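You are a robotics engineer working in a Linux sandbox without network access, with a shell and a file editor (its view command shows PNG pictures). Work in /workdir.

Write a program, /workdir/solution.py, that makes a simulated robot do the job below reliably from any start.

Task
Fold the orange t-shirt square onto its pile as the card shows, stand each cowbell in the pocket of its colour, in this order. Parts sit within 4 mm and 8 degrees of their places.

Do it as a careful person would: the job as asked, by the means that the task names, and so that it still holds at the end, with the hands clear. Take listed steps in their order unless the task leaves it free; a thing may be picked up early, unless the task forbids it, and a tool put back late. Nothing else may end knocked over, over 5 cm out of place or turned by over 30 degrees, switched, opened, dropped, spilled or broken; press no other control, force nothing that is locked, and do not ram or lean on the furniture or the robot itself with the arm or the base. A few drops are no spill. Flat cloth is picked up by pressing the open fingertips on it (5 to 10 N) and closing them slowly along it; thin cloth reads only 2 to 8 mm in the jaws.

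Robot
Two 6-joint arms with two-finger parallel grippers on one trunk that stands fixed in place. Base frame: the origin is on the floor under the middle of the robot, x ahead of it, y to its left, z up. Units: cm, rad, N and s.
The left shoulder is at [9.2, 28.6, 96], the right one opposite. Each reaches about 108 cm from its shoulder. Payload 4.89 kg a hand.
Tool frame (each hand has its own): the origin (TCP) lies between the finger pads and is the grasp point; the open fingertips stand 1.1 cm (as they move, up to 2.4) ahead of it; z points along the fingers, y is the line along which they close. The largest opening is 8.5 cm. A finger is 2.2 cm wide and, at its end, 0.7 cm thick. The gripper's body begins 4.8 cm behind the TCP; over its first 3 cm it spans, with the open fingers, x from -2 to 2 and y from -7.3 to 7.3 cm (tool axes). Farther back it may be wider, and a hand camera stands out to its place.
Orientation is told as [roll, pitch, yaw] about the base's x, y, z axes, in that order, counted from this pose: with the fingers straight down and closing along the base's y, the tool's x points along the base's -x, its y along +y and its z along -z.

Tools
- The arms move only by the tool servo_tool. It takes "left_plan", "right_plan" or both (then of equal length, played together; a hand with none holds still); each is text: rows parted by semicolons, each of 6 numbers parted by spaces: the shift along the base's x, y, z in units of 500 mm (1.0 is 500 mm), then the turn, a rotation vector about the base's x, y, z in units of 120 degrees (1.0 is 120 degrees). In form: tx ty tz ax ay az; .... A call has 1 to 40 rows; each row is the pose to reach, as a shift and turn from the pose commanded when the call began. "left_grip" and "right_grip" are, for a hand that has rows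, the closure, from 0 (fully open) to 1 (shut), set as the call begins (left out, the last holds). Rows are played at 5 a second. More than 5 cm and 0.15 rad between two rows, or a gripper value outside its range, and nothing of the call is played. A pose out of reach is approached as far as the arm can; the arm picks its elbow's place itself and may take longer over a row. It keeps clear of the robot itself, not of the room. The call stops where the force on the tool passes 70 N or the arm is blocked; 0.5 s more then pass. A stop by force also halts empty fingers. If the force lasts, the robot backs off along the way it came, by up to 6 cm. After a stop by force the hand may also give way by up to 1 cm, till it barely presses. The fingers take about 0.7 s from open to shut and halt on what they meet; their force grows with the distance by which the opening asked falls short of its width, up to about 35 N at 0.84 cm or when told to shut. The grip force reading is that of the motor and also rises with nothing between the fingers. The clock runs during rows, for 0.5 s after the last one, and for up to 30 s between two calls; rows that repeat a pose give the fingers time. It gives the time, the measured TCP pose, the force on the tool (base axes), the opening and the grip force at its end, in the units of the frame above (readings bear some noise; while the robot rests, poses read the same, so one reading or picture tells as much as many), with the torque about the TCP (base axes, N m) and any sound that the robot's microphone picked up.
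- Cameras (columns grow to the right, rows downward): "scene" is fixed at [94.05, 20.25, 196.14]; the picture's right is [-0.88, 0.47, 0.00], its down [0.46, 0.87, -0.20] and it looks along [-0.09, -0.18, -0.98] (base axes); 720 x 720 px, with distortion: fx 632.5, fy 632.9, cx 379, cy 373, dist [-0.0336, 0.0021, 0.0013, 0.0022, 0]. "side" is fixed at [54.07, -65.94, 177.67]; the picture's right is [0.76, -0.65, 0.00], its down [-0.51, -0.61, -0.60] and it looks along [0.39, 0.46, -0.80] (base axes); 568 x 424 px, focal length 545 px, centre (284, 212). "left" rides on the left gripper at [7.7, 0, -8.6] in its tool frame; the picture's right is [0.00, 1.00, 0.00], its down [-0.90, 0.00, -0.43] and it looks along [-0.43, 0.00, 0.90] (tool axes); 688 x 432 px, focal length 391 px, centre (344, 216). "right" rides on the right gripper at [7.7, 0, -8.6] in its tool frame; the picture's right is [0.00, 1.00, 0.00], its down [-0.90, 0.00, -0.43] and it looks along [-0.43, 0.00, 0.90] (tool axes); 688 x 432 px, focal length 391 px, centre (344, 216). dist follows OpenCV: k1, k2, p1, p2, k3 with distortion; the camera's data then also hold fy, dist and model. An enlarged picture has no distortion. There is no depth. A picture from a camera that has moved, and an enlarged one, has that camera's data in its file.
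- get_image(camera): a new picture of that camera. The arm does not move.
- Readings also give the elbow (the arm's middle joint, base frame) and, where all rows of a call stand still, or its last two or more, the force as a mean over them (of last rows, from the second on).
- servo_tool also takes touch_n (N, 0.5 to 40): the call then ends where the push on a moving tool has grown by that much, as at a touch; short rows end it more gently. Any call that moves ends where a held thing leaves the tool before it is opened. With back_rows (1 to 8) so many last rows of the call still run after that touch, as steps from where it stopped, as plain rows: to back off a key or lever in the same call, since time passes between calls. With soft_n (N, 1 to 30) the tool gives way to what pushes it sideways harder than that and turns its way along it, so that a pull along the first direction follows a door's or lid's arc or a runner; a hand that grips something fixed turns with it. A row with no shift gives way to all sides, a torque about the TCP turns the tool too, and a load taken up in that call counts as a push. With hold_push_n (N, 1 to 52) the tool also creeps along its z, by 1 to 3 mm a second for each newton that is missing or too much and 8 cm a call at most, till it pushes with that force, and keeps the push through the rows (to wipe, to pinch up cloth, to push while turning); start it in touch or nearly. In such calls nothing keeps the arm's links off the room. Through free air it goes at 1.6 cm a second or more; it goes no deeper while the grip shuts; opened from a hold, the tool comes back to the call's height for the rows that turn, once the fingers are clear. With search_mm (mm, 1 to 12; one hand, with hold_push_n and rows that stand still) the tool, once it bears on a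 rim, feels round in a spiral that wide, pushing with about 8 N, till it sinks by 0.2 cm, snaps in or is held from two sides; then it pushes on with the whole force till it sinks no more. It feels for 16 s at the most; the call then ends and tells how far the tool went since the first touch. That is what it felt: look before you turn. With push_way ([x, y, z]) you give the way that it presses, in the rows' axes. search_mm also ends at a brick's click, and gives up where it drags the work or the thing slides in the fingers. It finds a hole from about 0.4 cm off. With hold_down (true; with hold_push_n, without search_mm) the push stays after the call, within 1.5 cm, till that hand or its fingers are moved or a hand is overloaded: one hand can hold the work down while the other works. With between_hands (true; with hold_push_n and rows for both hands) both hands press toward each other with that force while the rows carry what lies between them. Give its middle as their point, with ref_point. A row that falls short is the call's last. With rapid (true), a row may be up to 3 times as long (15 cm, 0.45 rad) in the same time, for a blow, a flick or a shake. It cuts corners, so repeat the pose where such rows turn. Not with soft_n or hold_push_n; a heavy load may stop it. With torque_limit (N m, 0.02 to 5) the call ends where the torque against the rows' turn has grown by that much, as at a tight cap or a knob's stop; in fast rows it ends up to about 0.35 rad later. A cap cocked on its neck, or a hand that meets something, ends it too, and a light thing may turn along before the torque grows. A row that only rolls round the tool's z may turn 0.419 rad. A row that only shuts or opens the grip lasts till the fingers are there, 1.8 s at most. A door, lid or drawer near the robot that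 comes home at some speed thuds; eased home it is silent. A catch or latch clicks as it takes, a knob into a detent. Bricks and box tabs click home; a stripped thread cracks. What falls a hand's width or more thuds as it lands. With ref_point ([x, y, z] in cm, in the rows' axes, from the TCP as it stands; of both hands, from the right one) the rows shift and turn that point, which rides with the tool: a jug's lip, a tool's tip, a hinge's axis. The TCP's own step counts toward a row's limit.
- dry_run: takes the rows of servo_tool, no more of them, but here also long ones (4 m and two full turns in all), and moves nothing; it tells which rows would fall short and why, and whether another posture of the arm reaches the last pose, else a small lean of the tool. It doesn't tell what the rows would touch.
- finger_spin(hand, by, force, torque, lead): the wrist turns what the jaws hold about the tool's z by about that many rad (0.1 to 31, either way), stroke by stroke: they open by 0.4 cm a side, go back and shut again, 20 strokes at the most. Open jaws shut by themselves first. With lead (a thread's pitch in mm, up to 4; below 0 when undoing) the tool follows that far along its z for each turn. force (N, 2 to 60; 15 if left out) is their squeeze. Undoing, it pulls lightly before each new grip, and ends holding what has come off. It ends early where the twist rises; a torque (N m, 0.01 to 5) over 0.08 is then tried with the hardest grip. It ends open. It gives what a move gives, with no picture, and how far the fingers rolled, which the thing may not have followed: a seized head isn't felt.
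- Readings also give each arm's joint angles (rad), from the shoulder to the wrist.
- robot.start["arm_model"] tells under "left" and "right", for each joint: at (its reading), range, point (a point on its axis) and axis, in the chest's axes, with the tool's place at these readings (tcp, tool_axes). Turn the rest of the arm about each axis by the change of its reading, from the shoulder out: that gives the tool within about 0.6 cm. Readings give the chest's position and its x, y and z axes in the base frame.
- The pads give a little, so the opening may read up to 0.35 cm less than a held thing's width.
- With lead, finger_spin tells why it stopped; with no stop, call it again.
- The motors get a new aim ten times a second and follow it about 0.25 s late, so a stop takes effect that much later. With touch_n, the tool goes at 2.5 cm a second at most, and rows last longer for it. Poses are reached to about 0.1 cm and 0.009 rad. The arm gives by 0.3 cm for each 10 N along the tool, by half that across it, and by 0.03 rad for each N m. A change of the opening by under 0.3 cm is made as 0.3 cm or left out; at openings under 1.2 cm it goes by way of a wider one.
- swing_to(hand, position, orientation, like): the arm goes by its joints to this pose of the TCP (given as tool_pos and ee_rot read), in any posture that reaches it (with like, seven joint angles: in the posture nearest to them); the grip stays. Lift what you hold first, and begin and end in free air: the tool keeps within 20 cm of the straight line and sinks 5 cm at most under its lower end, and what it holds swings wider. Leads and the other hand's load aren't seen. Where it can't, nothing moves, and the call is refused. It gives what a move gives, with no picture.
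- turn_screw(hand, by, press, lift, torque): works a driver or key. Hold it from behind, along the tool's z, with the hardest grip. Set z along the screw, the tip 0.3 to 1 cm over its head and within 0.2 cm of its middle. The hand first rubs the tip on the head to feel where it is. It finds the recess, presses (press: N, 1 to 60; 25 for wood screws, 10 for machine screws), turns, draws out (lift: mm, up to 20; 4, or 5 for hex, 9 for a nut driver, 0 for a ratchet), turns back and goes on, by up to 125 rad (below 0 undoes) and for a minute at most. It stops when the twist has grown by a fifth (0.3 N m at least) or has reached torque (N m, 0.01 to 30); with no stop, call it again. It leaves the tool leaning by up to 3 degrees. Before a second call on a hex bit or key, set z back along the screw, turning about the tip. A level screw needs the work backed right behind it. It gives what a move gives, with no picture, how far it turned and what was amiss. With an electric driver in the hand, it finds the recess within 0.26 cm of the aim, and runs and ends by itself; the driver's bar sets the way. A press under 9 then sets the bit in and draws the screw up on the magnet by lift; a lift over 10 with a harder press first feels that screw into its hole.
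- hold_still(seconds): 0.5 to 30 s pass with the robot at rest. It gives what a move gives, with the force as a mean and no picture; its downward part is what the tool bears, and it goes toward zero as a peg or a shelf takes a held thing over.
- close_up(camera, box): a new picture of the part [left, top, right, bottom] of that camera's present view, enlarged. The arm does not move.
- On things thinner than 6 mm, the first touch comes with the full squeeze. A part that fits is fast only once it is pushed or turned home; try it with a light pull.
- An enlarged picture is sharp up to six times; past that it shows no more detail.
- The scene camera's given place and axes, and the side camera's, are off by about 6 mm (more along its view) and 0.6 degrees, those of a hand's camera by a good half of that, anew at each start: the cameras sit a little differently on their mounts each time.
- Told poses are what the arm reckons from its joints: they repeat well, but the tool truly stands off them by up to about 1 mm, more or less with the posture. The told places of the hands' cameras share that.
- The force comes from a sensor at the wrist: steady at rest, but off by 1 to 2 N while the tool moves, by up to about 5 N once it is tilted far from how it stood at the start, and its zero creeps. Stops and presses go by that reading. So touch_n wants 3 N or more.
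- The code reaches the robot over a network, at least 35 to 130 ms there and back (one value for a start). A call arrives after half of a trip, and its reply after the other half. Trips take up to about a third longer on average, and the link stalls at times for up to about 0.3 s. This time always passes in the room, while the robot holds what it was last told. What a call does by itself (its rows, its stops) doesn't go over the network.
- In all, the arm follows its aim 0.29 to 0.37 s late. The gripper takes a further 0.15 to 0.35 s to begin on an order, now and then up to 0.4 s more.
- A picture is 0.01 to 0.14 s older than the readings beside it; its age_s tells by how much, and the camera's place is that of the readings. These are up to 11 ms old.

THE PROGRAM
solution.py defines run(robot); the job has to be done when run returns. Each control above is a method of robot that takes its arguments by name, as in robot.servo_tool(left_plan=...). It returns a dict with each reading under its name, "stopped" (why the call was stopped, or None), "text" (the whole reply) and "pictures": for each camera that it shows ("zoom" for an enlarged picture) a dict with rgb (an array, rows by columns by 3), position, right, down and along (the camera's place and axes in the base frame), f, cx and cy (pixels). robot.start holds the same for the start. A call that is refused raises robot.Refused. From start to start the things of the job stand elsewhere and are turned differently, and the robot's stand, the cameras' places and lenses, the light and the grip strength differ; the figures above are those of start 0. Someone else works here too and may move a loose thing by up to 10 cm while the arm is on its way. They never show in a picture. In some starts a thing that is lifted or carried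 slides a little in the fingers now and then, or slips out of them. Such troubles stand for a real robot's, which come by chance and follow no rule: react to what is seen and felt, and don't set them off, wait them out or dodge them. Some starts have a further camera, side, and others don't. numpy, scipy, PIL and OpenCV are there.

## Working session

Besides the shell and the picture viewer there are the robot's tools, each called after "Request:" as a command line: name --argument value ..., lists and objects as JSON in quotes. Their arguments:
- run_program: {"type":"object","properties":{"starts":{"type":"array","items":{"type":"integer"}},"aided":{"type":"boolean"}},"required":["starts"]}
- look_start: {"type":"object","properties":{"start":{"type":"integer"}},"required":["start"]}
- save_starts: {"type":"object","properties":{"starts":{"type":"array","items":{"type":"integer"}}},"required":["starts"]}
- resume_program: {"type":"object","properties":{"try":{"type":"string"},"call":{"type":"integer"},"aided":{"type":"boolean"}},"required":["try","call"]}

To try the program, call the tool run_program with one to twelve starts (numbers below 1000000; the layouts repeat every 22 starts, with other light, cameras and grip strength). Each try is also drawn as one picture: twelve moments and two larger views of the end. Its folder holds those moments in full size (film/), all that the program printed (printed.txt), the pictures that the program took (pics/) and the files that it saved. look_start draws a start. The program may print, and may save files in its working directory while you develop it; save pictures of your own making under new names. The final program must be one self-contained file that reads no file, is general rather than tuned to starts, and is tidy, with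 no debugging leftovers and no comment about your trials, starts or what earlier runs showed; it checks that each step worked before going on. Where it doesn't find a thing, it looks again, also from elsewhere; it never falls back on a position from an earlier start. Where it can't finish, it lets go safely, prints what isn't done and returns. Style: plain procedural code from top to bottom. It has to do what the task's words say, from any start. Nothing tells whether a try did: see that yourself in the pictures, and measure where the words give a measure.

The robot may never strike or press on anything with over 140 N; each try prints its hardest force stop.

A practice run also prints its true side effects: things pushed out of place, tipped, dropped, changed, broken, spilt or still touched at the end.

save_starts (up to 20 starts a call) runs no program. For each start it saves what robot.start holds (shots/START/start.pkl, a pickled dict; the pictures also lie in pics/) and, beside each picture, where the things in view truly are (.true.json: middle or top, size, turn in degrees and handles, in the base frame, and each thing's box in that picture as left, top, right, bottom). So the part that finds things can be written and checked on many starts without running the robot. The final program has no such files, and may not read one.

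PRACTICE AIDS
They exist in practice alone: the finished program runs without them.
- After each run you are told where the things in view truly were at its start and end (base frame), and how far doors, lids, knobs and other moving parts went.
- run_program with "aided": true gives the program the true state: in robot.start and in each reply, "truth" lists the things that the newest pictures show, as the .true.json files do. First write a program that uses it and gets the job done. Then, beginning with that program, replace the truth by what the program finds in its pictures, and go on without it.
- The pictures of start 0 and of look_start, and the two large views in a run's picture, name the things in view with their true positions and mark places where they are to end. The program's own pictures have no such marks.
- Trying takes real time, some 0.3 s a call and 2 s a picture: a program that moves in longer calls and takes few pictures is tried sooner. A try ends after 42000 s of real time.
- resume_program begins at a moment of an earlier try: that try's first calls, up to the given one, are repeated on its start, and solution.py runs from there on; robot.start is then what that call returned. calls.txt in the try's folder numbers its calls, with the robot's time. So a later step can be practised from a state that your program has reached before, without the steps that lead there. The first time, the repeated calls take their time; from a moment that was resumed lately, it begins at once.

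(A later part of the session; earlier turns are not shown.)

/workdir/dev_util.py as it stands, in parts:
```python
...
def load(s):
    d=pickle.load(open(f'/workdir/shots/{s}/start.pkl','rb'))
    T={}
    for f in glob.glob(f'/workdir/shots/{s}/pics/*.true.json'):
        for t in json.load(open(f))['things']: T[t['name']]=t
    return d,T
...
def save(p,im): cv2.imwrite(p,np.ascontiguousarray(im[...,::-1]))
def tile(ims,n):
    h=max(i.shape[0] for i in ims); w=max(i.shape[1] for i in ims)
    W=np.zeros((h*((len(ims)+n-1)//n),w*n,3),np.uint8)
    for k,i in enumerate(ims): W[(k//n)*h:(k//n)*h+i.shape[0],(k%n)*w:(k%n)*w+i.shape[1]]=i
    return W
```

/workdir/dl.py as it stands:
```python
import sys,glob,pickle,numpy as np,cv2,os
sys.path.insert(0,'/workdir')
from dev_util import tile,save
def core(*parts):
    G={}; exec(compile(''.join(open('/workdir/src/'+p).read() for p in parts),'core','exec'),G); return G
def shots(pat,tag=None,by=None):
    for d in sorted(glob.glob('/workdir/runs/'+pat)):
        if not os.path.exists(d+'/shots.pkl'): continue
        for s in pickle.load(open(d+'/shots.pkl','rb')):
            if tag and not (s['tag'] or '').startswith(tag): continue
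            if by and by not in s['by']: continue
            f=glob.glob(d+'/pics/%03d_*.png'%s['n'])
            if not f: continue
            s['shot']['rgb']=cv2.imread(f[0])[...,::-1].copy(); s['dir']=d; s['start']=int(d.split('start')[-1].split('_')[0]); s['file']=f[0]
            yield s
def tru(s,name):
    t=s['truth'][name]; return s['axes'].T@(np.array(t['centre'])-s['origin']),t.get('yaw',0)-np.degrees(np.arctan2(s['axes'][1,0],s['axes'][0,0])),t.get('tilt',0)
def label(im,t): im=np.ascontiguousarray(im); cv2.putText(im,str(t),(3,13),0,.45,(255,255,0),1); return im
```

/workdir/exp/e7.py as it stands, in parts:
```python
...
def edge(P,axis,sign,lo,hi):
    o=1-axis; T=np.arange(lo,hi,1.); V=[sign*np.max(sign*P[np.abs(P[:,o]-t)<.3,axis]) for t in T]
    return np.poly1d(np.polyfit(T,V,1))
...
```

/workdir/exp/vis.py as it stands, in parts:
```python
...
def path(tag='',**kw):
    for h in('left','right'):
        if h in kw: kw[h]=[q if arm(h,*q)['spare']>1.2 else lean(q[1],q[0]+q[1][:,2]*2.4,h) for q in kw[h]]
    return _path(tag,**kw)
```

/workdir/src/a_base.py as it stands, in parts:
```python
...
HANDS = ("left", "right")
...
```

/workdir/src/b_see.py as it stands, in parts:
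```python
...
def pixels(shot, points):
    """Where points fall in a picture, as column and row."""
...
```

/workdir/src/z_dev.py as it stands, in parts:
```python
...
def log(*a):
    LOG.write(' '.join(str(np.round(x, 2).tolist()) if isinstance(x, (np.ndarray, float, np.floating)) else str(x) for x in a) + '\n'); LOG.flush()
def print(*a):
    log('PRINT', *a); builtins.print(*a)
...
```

View /workdir/tmp/a.jpg

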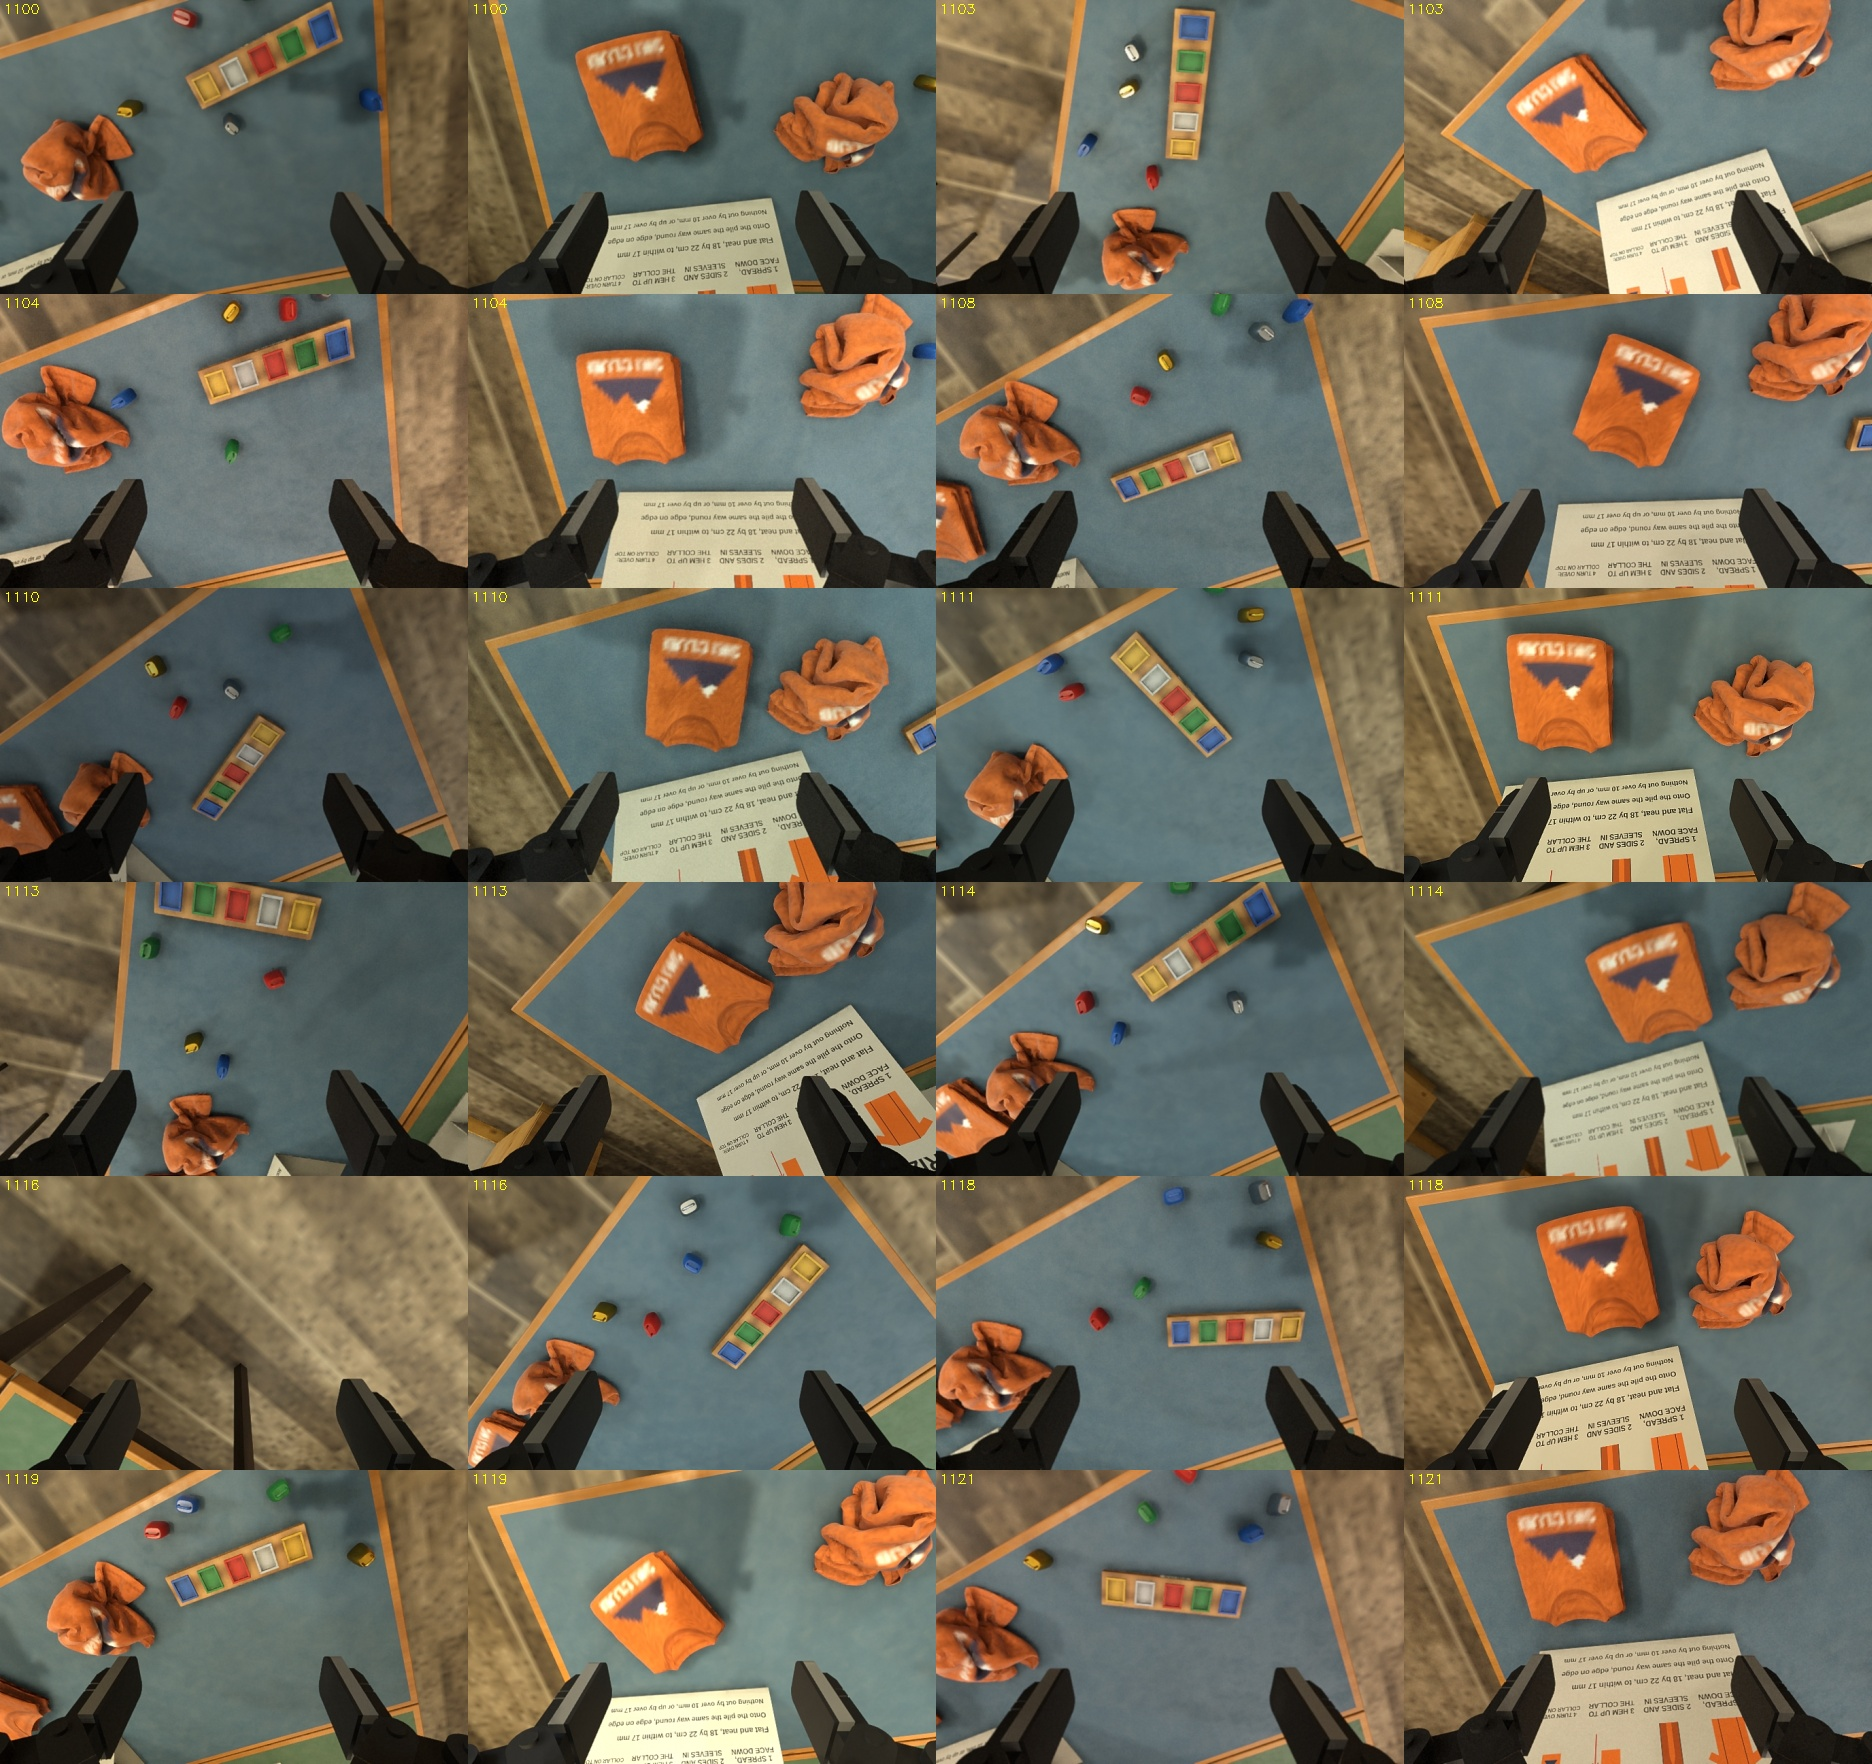

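```bash
cd /workdir; python3 - <<'E'
from dl import *
G=core('a_base.py','b_see.py'); G['state'].update(tint={},mount={})
ims=[]
for tag in('bell silver','hover silver','lying silver','bell gold','lying gold','lying red','lying blue','held silver'):
  for s in shots('012_*',tag):
    c=tag.split()[1]; p,yaw,t=tru(s,c+' cowbell'); u=G['pixels'](s['shot'],p).astype(int); im=cv2.copyMakeBorder(s['shot']['rgb'],100,100,100,100,0)
    r=90 if 'held' in tag else 66
    u=np.clip(u,0,[688,432]); im=im[u[1]+100-r:u[1]+100+r,u[0]+100-r:u[0]+100+r]
    ims.append(label(cv2.resize(im,(160,160),interpolation=cv2.INTER_CUBIC),'%d %s'%(s['start'],tag[:2])))
save('tmp/a.jpg',tile(ims,12))
E
```

```text
(no output)
```

View /workdir/tmp/a.jpg

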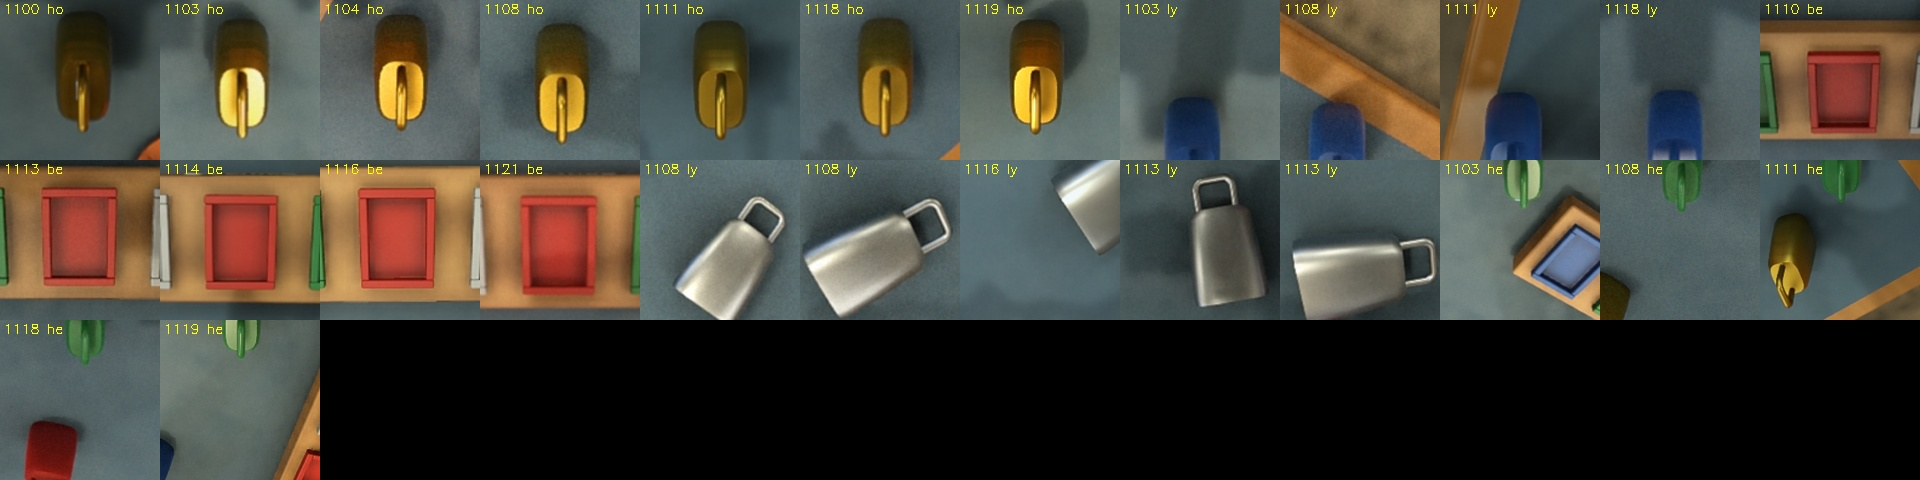

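```bash
cd /workdir; head -14 runs/012_start1103/calls.txt | cut -c1-120; ls runs/012_start1103/pics/*.png | head -14; python3 -c "
import pickle
for s in pickle.load(open('runs/012_start1103/shots.pkl','rb'))[:12]: print(s['n'],s['tag'],s['shot']['camera'])"
```

```text
1 3.2 s servo_tool
2 3.3 s get_image
3 3.3 s get_image
4 3.4 s get_image
5 6.7 s servo_tool
6 9.0 s servo_tool
7 9.0 s get_image
8 11.7 s servo_tool
9 11.8 s get_image
10 15.5 s servo_tool
11 18.5 s servo_tool
12 18.6 s get_image
13 22.1 s servo_tool
14 22.1 s get_image
runs/012_start1103/pics/000_left.png
runs/012_start1103/pics/000_right.png
runs/012_start1103/pics/000_scene.png
runs/012_start1103/pics/000_side.png
runs/012_start1103/pics/002_left.png
runs/012_start1103/pics/003_right.png
runs/012_start1103/pics/004_scene.png
runs/012_start1103/pics/008_right.png
runs/012_start1103/pics/010_right.png
runs/012_start1103/pics/014_left.png
runs/012_start1103/pics/017_left.png
runs/012_start1103/pics/019_left.png
runs/012_start1103/pics/022_left.png
runs/012_start1103/pics/024_left.png
2 survey left
3 survey right
4 survey scene
7 heap right
9 pile right
12 board left
14 board left
16 bell gold left
18 hover gold left
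20 bell silver left
22 hover silver left
24 bell red left
```

```bash
cd /workdir; python3 - <<'E'
s=open('dl.py').read()
s=s.replace("        for s in pickle.load(open(d+'/shots.pkl','rb')):","        files=[f for f in sorted(glob.glob(d+'/pics/*.png'),key=lambda f:int(os.path.basename(f).split('_')[0])) if not os.path.basename(f).startswith('000_')]\n        for i,s in enumerate(pickle.load(open(d+'/shots.pkl','rb'))):").replace("            f=glob.glob(d+'/pics/%03d_*.png'%s['n'])\n","            f=files[i:i+1]\n")
open('dl.py','w').write(s)
E
python3 - <<'E'
from dl import *
G=core('a_base.py','b_see.py'); G['state'].update(tint={},mount={})
ims=[]
for tag in('bell silver','hover silver','lying silver','bell gold','lying gold','lying red','lying blue','held silver'):
  for s in shots('012_*',tag):
    c=tag.split()[1]; p,yaw,t=tru(s,c+' cowbell'); u=G['pixels'](s['shot'],p).astype(int); im=cv2.copyMakeBorder(s['shot']['rgb'],100,100,100,100,0)
    r=90 if 'held' in tag else 66
    u=np.clip(u,0,[688,432]); im=im[u[1]+100-r:u[1]+100+r,u[0]+100-r:u[0]+100+r]
    ims.append(label(cv2.resize(im,(160,160),interpolation=cv2.INTER_CUBIC),'%d %s'%(s['start'],tag[:2])))
save('tmp/a.jpg',tile(ims,12))
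E
```

```text
(no output)
```

View /workdir/tmp/a.jpg

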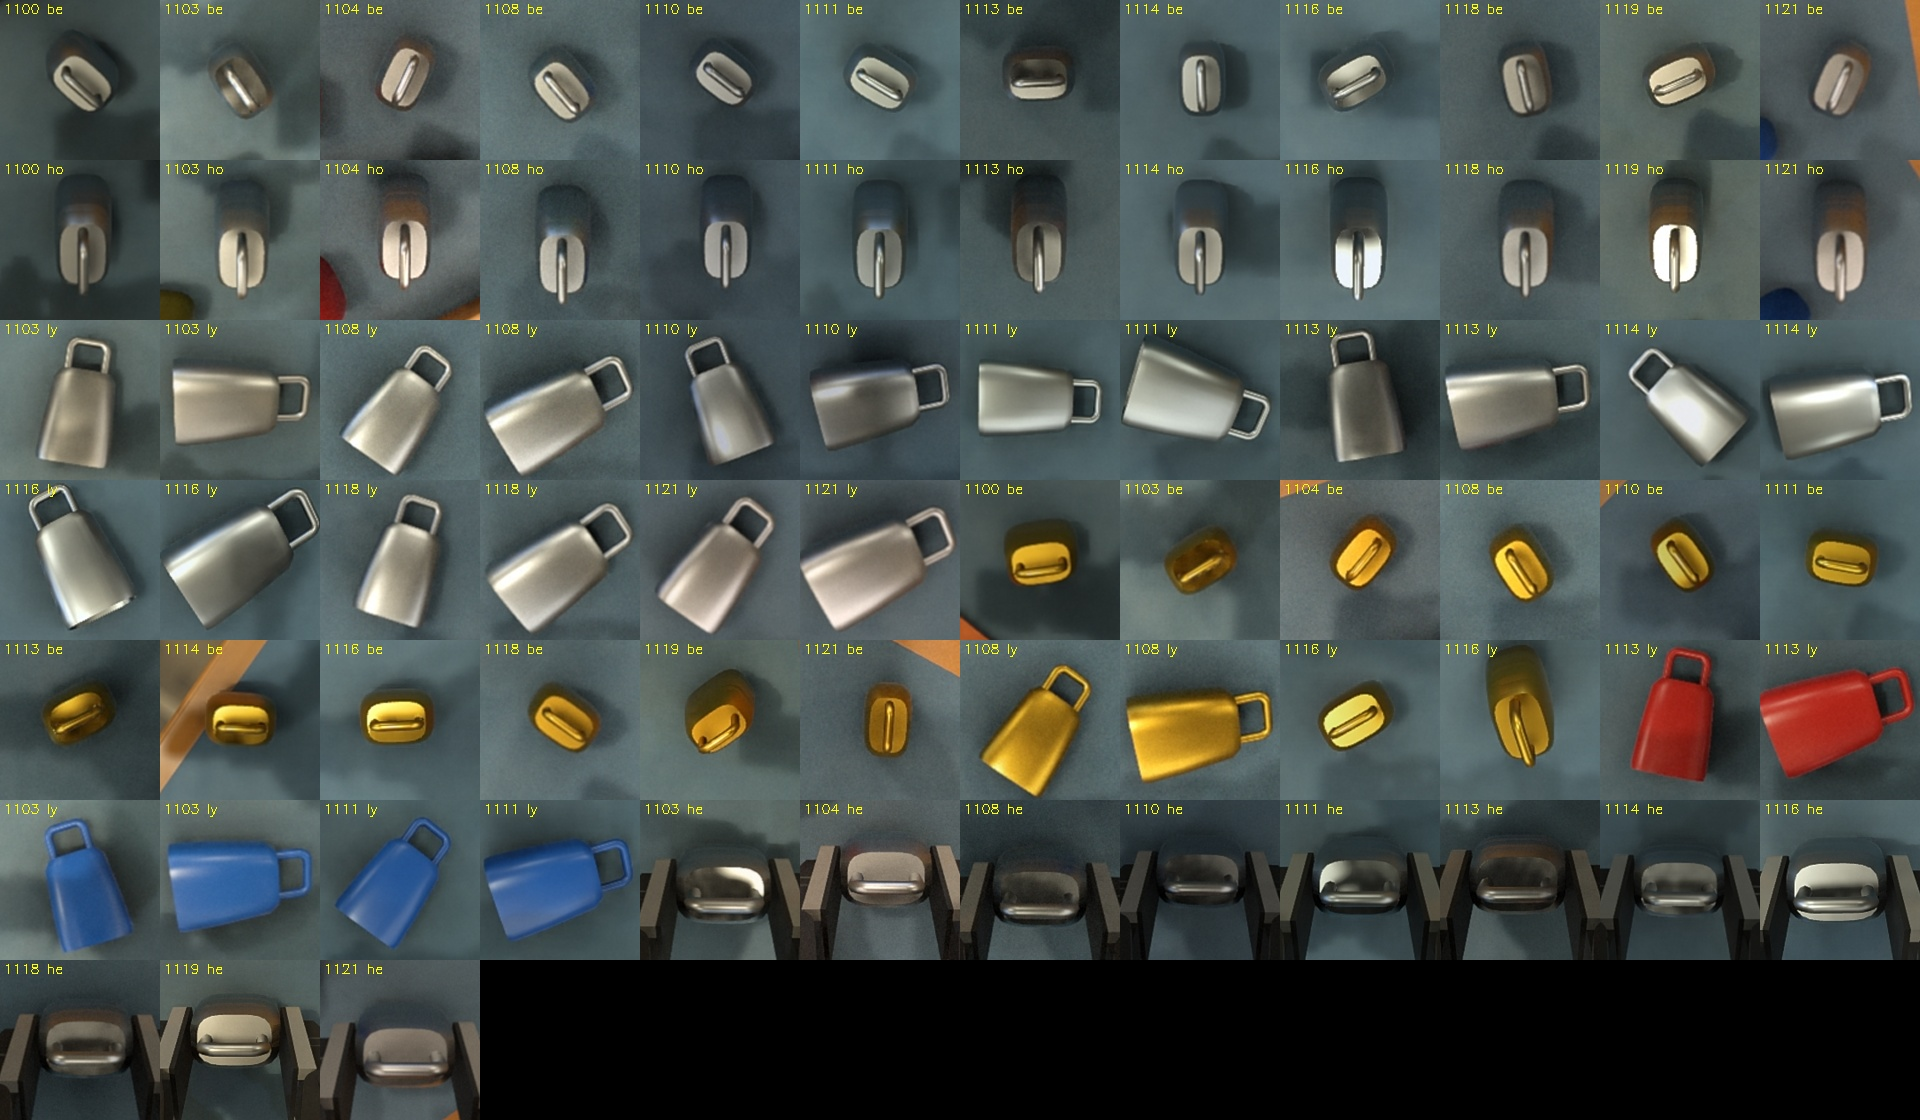

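```bash
cd /workdir; python3 - <<'E'
from dl import *
from scipy.spatial.transform import Rotation as Rot
G=core('a_base.py','b_see.py'); ims=[]
for s in list(shots('012_*','bell red'))[:6]:
    h=s['shot']['camera']; r=s['reply']; R=s['axes'].T@Rot.from_euler('xyz',r[h+'_ee_rot']).as_matrix()@np.diag([-1,1,-1]); p=s['axes'].T@(r[h+'_tool_pos']-s['origin'])
    print(s['start'],h,np.round(R.T@(s['shot']['position']-p),3),r[h+'_gripper_width'])
    im=cv2.resize(s['shot']['rgb'],None,fx=3,fy=3,interpolation=cv2.INTER_CUBIC); im=(255*(im/255.)**.7).astype(np.uint8)
    for sd in(-1,1):
        for q in[(1.1,4.25,1.1),(-1.1,4.25,1.1),(1.1,4.95,1.1),(1.1,4.25,-2.65),(1.1,4.95,-2.65),(-1.1,4.25,-2.65)]:
            u=G['pixels'](s['shot'],p+R@(np.array(q)*[1,sd,1])); cv2.circle(im,tuple(((u+.5)*3).astype(int)),3,(255,0,0),-1)
    ims.append(np.hstack([im[780:,270:720],im[780:,1350:1800]]))
save('tmp/a.jpg',tile(ims,2))
E
```

```text
1100 left [ 7.766 -0.027 -8.702] 8.51
1103 left [ 7.708 -0.088 -8.77 ] 8.52
1104 left [ 7.733 -0.091 -8.724] 8.5
1108 left [ 7.783 -0.03  -8.705] 8.52
1110 left [ 7.756 -0.055 -8.731] 8.51
1111 left [ 7.733  0.079 -8.753] 8.53
```

View /workdir/tmp/a.jpg

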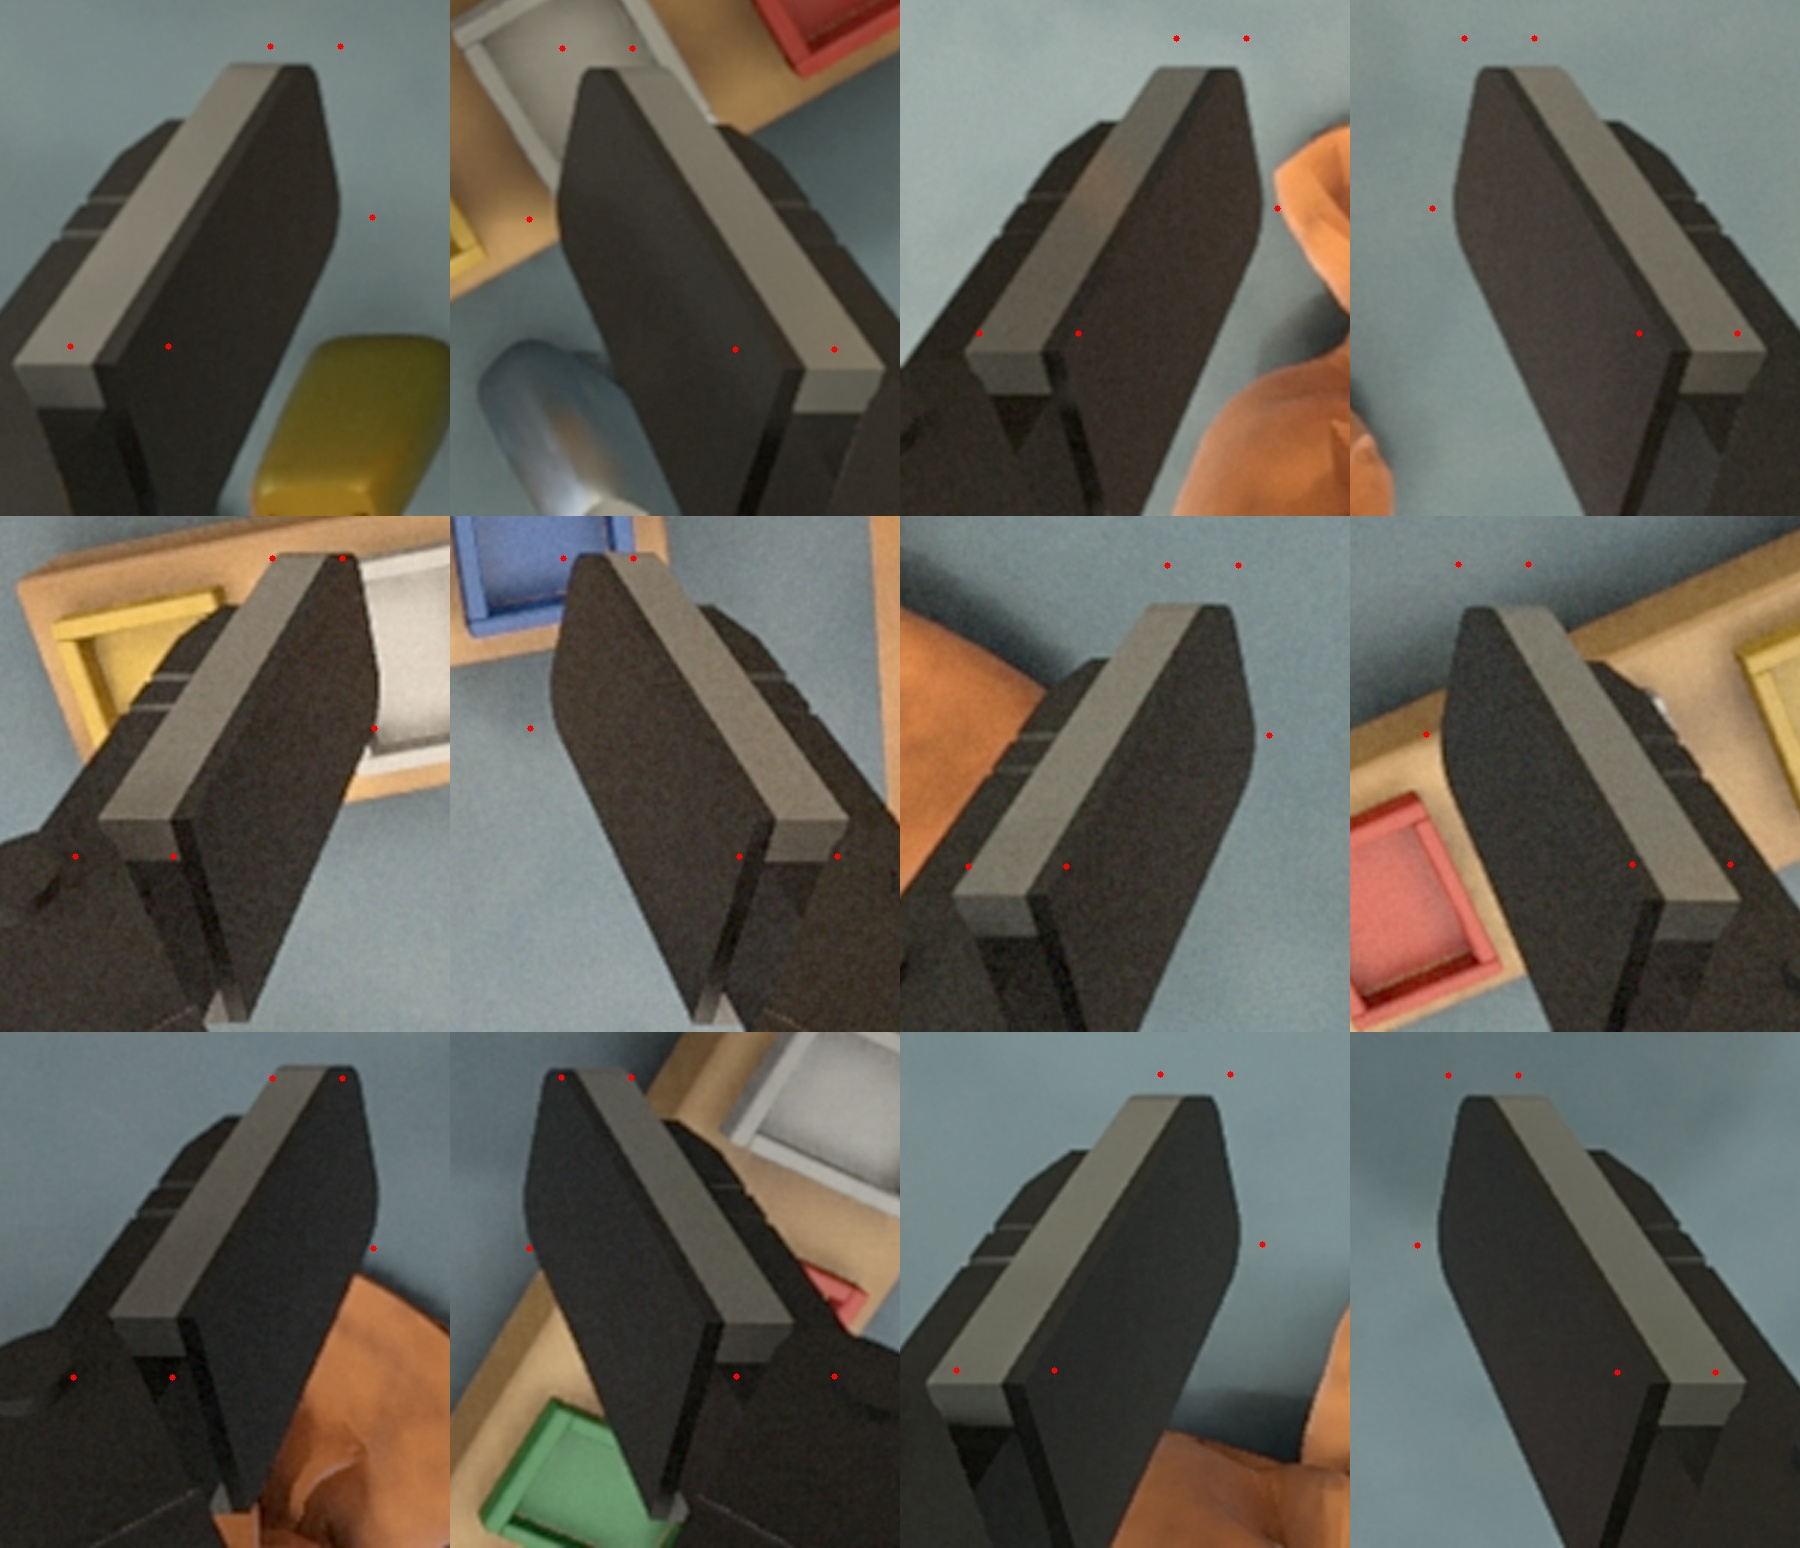

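```bash
cd /workdir; python3 - <<'E'
from dl import *
from scipy.spatial.transform import Rotation as Rot
for pat in('012_start1103','012_start1111'):
  for s in shots(pat):
    h=s['shot']['camera']
    if h!='left': continue
    r=s['reply']; R=s['axes'].T@Rot.from_euler('xyz',r[h+'_ee_rot']).as_matrix()@np.diag([-1,1,-1]); p=s['axes'].T@(r[h+'_tool_pos']-s['origin'])
    e=''
    if s['tag'].startswith('hover'):
        t=tru(s,s['tag'].split()[1]+' cowbell')[0]; e=np.round(p-[t[0],t[1],12],2)
    print(s['start'],s['tag'],np.round(R.T@(s['shot']['position']-p),2),np.round(R.T@s['shot']['along'],3),'base',np.round(s['axes']@(s['shot']['position']-p-R@[7.7,0,-8.6]),2),e,s['shot'].get('age_s'))
E
```

```text
1103 survey [ 7.64 -0.06 -8.76] [-0.431 -0.001  0.902] base [ 0.02 -0.09  0.16]  0.026
1103 board [ 7.65 -0.07 -8.78] [-0.43  -0.     0.903] base [ 0.02 -0.09  0.18]  0.019
1103 board [ 7.77 -0.04 -8.76] [-0.43  -0.001  0.903] base [ 0.   -0.06  0.17]  0.034
1103 bell gold [ 7.7  -0.06 -8.77] [-0.431 -0.001  0.902] base [-0.   -0.07  0.17]  0.017
1103 hover gold [ 7.55 -0.02 -8.78] [-0.43   0.001  0.903] base [-0.03 -0.15  0.18] [0.01 0.03 0.  ] 0.033
1103 bell silver [ 7.7  -0.07 -8.76] [-0.431 -0.     0.902] base [-0.01 -0.07  0.15]  0.024
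1103 hover silver [ 7.69 -0.09 -8.75] [-0.431 -0.     0.902] base [ 0.01 -0.09  0.15] [-0.05  0.05 -0.01] 0.028
1103 bell red [ 7.71 -0.09 -8.77] [-0.431  0.     0.902] base [-0.03 -0.08  0.17]  0.019
1103 hover red [ 7.69 -0.09 -8.8 ] [-0.43   0.001  0.903] base [-0.02 -0.09  0.2 ] [-0.04 -0.01 -0.04] 0.045
1103 bell green [ 7.71 -0.1  -8.74] [-0.431  0.     0.902] base [-0.01 -0.1   0.14]  0.026
1103 hover green [ 7.61 -0.   -8.78] [-0.431  0.001  0.903] base [-0.   -0.09  0.18] [-0.11  0.03  0.02] 0.041
1103 bell blue [ 7.72 -0.07 -8.8 ] [-0.431 -0.     0.902] base [-0.03 -0.07  0.2 ]  0.047
1103 hover blue [ 7.63 -0.06 -8.76] [-0.431  0.     0.902] base [-0.02 -0.09  0.16] [-0.08 -0.02  0.02] 0.05
1103 held silver [ 7.65 -0.   -8.78] [-0.431 -0.     0.903] base [-0.   -0.12  0.14]  0.018
1103 lying silver [ 7.74 -0.07 -8.77] [-0.431 -0.001  0.902] base [-0.02 -0.07  0.18]  0.023
1103 lying silver [ 7.75 -0.03 -8.78] [-0.43   0.001  0.903] base [ 0.   -0.06  0.18]  0.049
1103 held blue [ 7.81 -0.1  -8.7 ] [-0.431 -0.     0.903] base [-0.01 -0.11  0.14]  0.032
1103 lying blue [ 7.66 -0.07 -8.79] [-0.43  -0.     0.903] base [ 0.02 -0.1   0.18]  0.034
1103 lying blue [ 7.73  0.   -8.77] [-0.43  -0.001  0.903] base [-0.02 -0.03  0.16]  0.018
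1103 survey2 [ 7.64 -0.09 -8.76] [-0.43   0.     0.903] base [ 0.01 -0.1   0.16]  0.035
1111 survey [ 7.77  0.09 -8.78] [-0.43   0.001  0.903] base [-0.01  0.11  0.19]  0.14
1111 board [ 7.75  0.09 -8.78] [-0.431  0.001  0.902] base [0.   0.1  0.18]  0.129
1111 board [ 7.78 -0.   -8.75] [-0.43   0.001  0.903] base [-0.02  0.06  0.15]  0.109
1111 bell gold [ 7.72  0.11 -8.76] [-0.43  -0.     0.903] base [0.03 0.1  0.16]  0.119
1111 hover gold [ 7.58  0.02 -8.75] [-0.43   0.     0.903] base [0.03 0.12 0.15] [ 0.02 -0.03  0.01] 0.111
1111 bell silver [ 7.75  0.08 -8.75] [-0.431  0.001  0.902] base [0.   0.08 0.15]  0.136
1111 hover silver [ 7.6   0.06 -8.79] [-0.43   0.001  0.903] base [0.03 0.12 0.19] [-0.   -0.01  0.  ] 0.14
1111 bell red [ 7.73  0.08 -8.75] [-0.43  -0.001  0.903] base [0.05 0.06 0.16]  0.125
1111 hover red [ 7.8  -0.01 -8.75] [-0.431 -0.     0.902] base [0.01 0.1  0.15] [ 0.04 -0.   -0.03] 0.126
1111 bell green [ 7.73  0.11 -8.73] [-0.43  -0.     0.903] base [0.03 0.1  0.13]  0.137
1111 hover green [ 7.64  0.05 -8.78] [-0.431  0.001  0.902] base [-0.01  0.08  0.18] [ 0.01 -0.01 -0.03] 0.115
1111 bell blue [ 7.77  0.07 -8.73] [-0.43  -0.     0.903] base [0.02 0.08 0.14]  0.114
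1111 hover blue [ 7.78  0.01 -8.8 ] [-0.43   0.001  0.903] base [-0.01  0.08  0.2 ] [0.04 0.01 0.  ] 0.127
1111 held silver [ 7.82  0.04 -8.71] [-0.431  0.     0.903] base [-0.02  0.08  0.15]  0.134
1111 lying silver [ 7.76  0.09 -8.75] [-0.431  0.001  0.902] base [0.   0.09 0.16]  0.138
1111 lying silver [ 7.67  0.08 -8.78] [-0.429  0.     0.903] base [0.02 0.08 0.18]  0.114
1111 held blue [ 7.72  0.07 -8.75] [-0.429  0.     0.903] base [0.03 0.08 0.15]  0.114
1111 lying blue [ 7.8   0.05 -8.76] [-0.431  0.001  0.902] base [-0.02  0.08  0.18]  0.127
1111 lying blue [ 7.68  0.09 -8.77] [-0.429  0.002  0.903] base [0.   0.09 0.17]  0.118
1111 survey2 [ 7.73  0.07 -8.75] [-0.429 -0.     0.903] base [0.01 0.07 0.16]  0.121
```

```bash
cd /workdir; cat > tmp/edge.py <<'E'
def edge_field(shot):
    """For each pixel the edge's strength (0 to 1) and its direction, as a vector at twice the angle."""
    if "edges" not in shot:
        logs = np.log(cv2.GaussianBlur(shot["rgb"].astype(np.float32), (0, 0), 1.1) + 12)
        light = logs.mean(-1, keepdims=True)
        channels = light + 2.0 * (logs - light)
        dx, dy = (cv2.Sobel(channels, -1, *order) / 8 for order in ((1, 0), (0, 1)))
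        field = np.dstack([(dy * dy - dx * dx).mean(-1), (-2 * dx * dy).mean(-1)])
        strength = np.linalg.norm(field, axis=-1, keepdims=True) ** 0.5 + 1e-6
        shot["edges"] = field / strength / (strength + 0.05)
    return shot["edges"]

def pieces(corners, closed=False, length=0.3):
    """A line through these corners, cut into short pieces."""
    corners = np.array([*corners, *corners[:closed]], float)
    run = np.concatenate([[0], np.cumsum(np.linalg.norm(np.diff(corners, axis=0), axis=1))])
    marks = np.linspace(0, run[-1], int(run[-1] / length) + 2)
    points = np.stack([np.interp(marks, run, corners[:, i]) for i in range(3)], 1)
    return np.stack([points[:-1], points[1:]], 1)

def edge_match(shot, outline, shifts):
    """How well an outline, under each of the shifts, lies on the picture's edges."""
    ends = pixels(shot, outline)
    run = (ends[:, 1] - ends[:, 0]) @ (1, 1j)
    way = run ** 2 / (np.abs(run) ** 2 + 1e-9)
    weight = np.abs(run) / np.abs(run).sum()
    found = cv2.remap(edge_field(shot), pixels(shot, outline.mean(1) + shifts[:, None]).astype(np.float32), None, cv2.INTER_LINEAR)
    return found[..., 0] @ (way.real * weight) + found[..., 1] @ (way.imag * weight)

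def grid(span, step, dimensions=2):
    marks = np.arange(-round(span / step), round(span / step) + 1) * step
    return np.stack(np.meshgrid(*[marks] * dimensions, *[[0.0]] * (3 - dimensions)), -1).reshape(-1, 3)
E
cat > tmp/t_fing.py <<'E'
from dl import *
from scipy.optimize import minimize
G=core('a_base.py','b_see.py','../tmp/edge.py'); globals().update(G)
CAM=np.array([[0,1,0],[-.9028,0,-.43],[-.43,0,.9028]])
def fingers(q):
    ya,yb,z0,z1,yp,zt,xp=q; L=[]
    for s in(-1,1):
        m=np.array([1,s,1])
        for c in([(1.1,ya,z1-.1),(1.1,ya,z0)],[(1.1,yb,z1-.1),(1.1,yb,z0),(1.1,ya,z0)],[(1.1,yb,z1),(1.1,yp,z1)],[(-xp,yp,z1-.5),(-xp,yp,z0+.8)],[(.8,yp,zt),(-.7,yp,zt)]): L.append(pieces(np.array(c)*m,length=.15))
    return np.vstack(L)
q0=np.array([4.47,4.95,-2.65,1.1,4.25,1.05,1.1])
def toolshot(s): return dict(s['shot'],position=np.array([7.7,0,-8.6]),right=CAM[0],down=CAM[1],along=CAM[2])
def fit(sh,q):
    o=fingers(q); c=np.zeros(3)
    for span,step in((.8,.08),(.1,.02)):
        g=c+grid(span,step,3); sc=edge_match(sh,o,g); c=g[np.argmax(sc)]
    return c,sc.max()
S=[]
for d in sorted(glob.glob('runs/012_*')):
    for tag in('bell red','bell green','heap','pile'):
        for s in shots(os.path.basename(d),tag): S.append((s['start'],s['shot']['camera'],toolshot(s)))
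q=q0.copy()
for it in range(2):
    C=[fit(sh,q) for _,_,sh in S]
    r=minimize(lambda q:-np.mean([edge_match(sh,fingers(q),c[None])[0] for (_,_,sh),(c,_) in zip(S[::2],C[::2])])+10*(q[4]-4.25)**2+10*(q[3]-1.1)**2,q,method='Powell',options=dict(xtol=.003,maxiter=2)); q=r.x; print(np.round(q,2),r.fun)
C=[fit(sh,q) for _,_,sh in S]
for (n,h,_),(c,sc) in zip(S,C): print(n,h,np.round(c,2),round(sc,2))
for h in HANDS: print(h,np.mean([c for (n,k,_),(c,_) in zip(S,C) if k==h],0))
E
PYTHONPATH=. python3 tmp/t_fing.py | awk '{printf "%s | ", $0} NR%2==0{print ""}'
```

```text
Traceback (most recent call last):
  File "/workdir/tmp/t_fing.py", line 1, in <module>
    from dl import *
  File "/workdir/dl.py", line 1, in <module>
    import sys,glob,pickle,numpy as np,cv2,os
ModuleNotFoundError: No module named 'cv2'
```

```bash
cd /workdir; echo $PYTHONPATH; cat > py.sh <<'E'
#!/bin/bash
cd /workdir; PYTHONPATH=/workdir:$PYTHONPATH python3 "$@"
E
chmod +x py.sh; ./py.sh tmp/t_fing.py | awk '{printf "%s | ", $0} NR%3==0{print ""}'
```

```text
[ 4.44  4.96 -2.65  1.1   4.27  1.04  1.01] -0.7214403185602996 | [ 4.44  4.96 -2.64  1.09  4.26  1.02  0.99] -0.7256713050853509 | 1100 left [ 0.3   0.   -0.42] 0.72 | 
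1100 left [ 0.3  0.  -0.4] 0.72 | 1100 right [ 0.12  0.02 -0.16] 0.72 | 1100 right [ 0.12  0.02 -0.18] 0.72 | 
1103 left [ 0.08  0.12 -0.1 ] 0.72 | 1103 left [ 0.08  0.12 -0.1 ] 0.71 | 1103 right [0.12 0.02 0.02] 0.73 | 
1103 right [0.12 0.04 0.  ] 0.72 | 1104 left [0.16 0.2  0.26] 0.72 | 1104 left [0.16 0.2  0.28] 0.74 | 
1104 right [-0.16  0.16  0.82] 0.72 | 1104 right [-0.16  0.16  0.78] 0.7 | 1108 left [-0.18  0.   -0.12] 0.73 | 
1108 left [-0.18  0.   -0.12] 0.73 | 1108 right [ 0.26  0.18 -0.56] 0.74 | 1108 right [ 0.26  0.18 -0.58] 0.74 | 
1110 left [-0.04  0.02  0.64] 0.72 | 1110 left [-0.06  0.02  0.64] 0.73 | 1110 right [0.   0.28 0.56] 0.75 | 
1110 right [0.   0.28 0.56] 0.74 | 1111 left [ 0.16 -0.08 -0.16] 0.73 | 1111 left [ 0.16 -0.08 -0.16] 0.75 | 
1111 right [-0.16  0.1   0.36] 0.71 | 1111 right [-0.16  0.1   0.26] 0.73 | 1113 left [ 0.36 -0.12 -0.22] 0.73 | 
1113 left [ 0.36 -0.12 -0.22] 0.73 | 1113 right [-0.02  0.1  -0.14] 0.76 | 1113 right [-0.02  0.1  -0.1 ] 0.72 | 
1114 left [-0.12  0.02  0.32] 0.73 | 1114 left [-0.14  0.02  0.34] 0.71 | 1114 right [ 0.24  0.16 -0.54] 0.71 | 
1114 right [ 0.22  0.16 -0.54] 0.71 | 1116 right [ 0.36 -0.04 -0.7 ] 0.73 | 1116 right [ 0.36 -0.04 -0.7 ] 0.74 | 
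1116 right [ 0.36 -0.04 -0.72] 0.72 | 1116 right [ 0.36 -0.04 -0.7 ] 0.72 | 1118 left [ 0.14  0.12 -0.02] 0.71 | 
1118 left [ 0.14  0.12 -0.04] 0.71 | 1118 right [-0.08  0.   -0.64] 0.72 | 1118 right [-0.08  0.   -0.54] 0.71 | 
1119 left [-0.06 -0.18  0.52] 0.75 | 1119 left [-0.06 -0.18  0.52] 0.73 | 1119 right [-0.18  0.    0.3 ] 0.73 | 
1119 right [-0.18  0.    0.28] 0.71 | 1121 left [ 0.18  0.12 -0.68] 0.73 | 1121 left [ 0.18  0.12 -0.66] 0.69 | 
1121 right [-0.06  0.24  0.64] 0.73 | 1121 right [-0.06  0.24  0.66] 0.72 | left [0.08727273 0.02       0.00454545] | 
right [ 0.06076923  0.09153846 -0.06      ] | 
```

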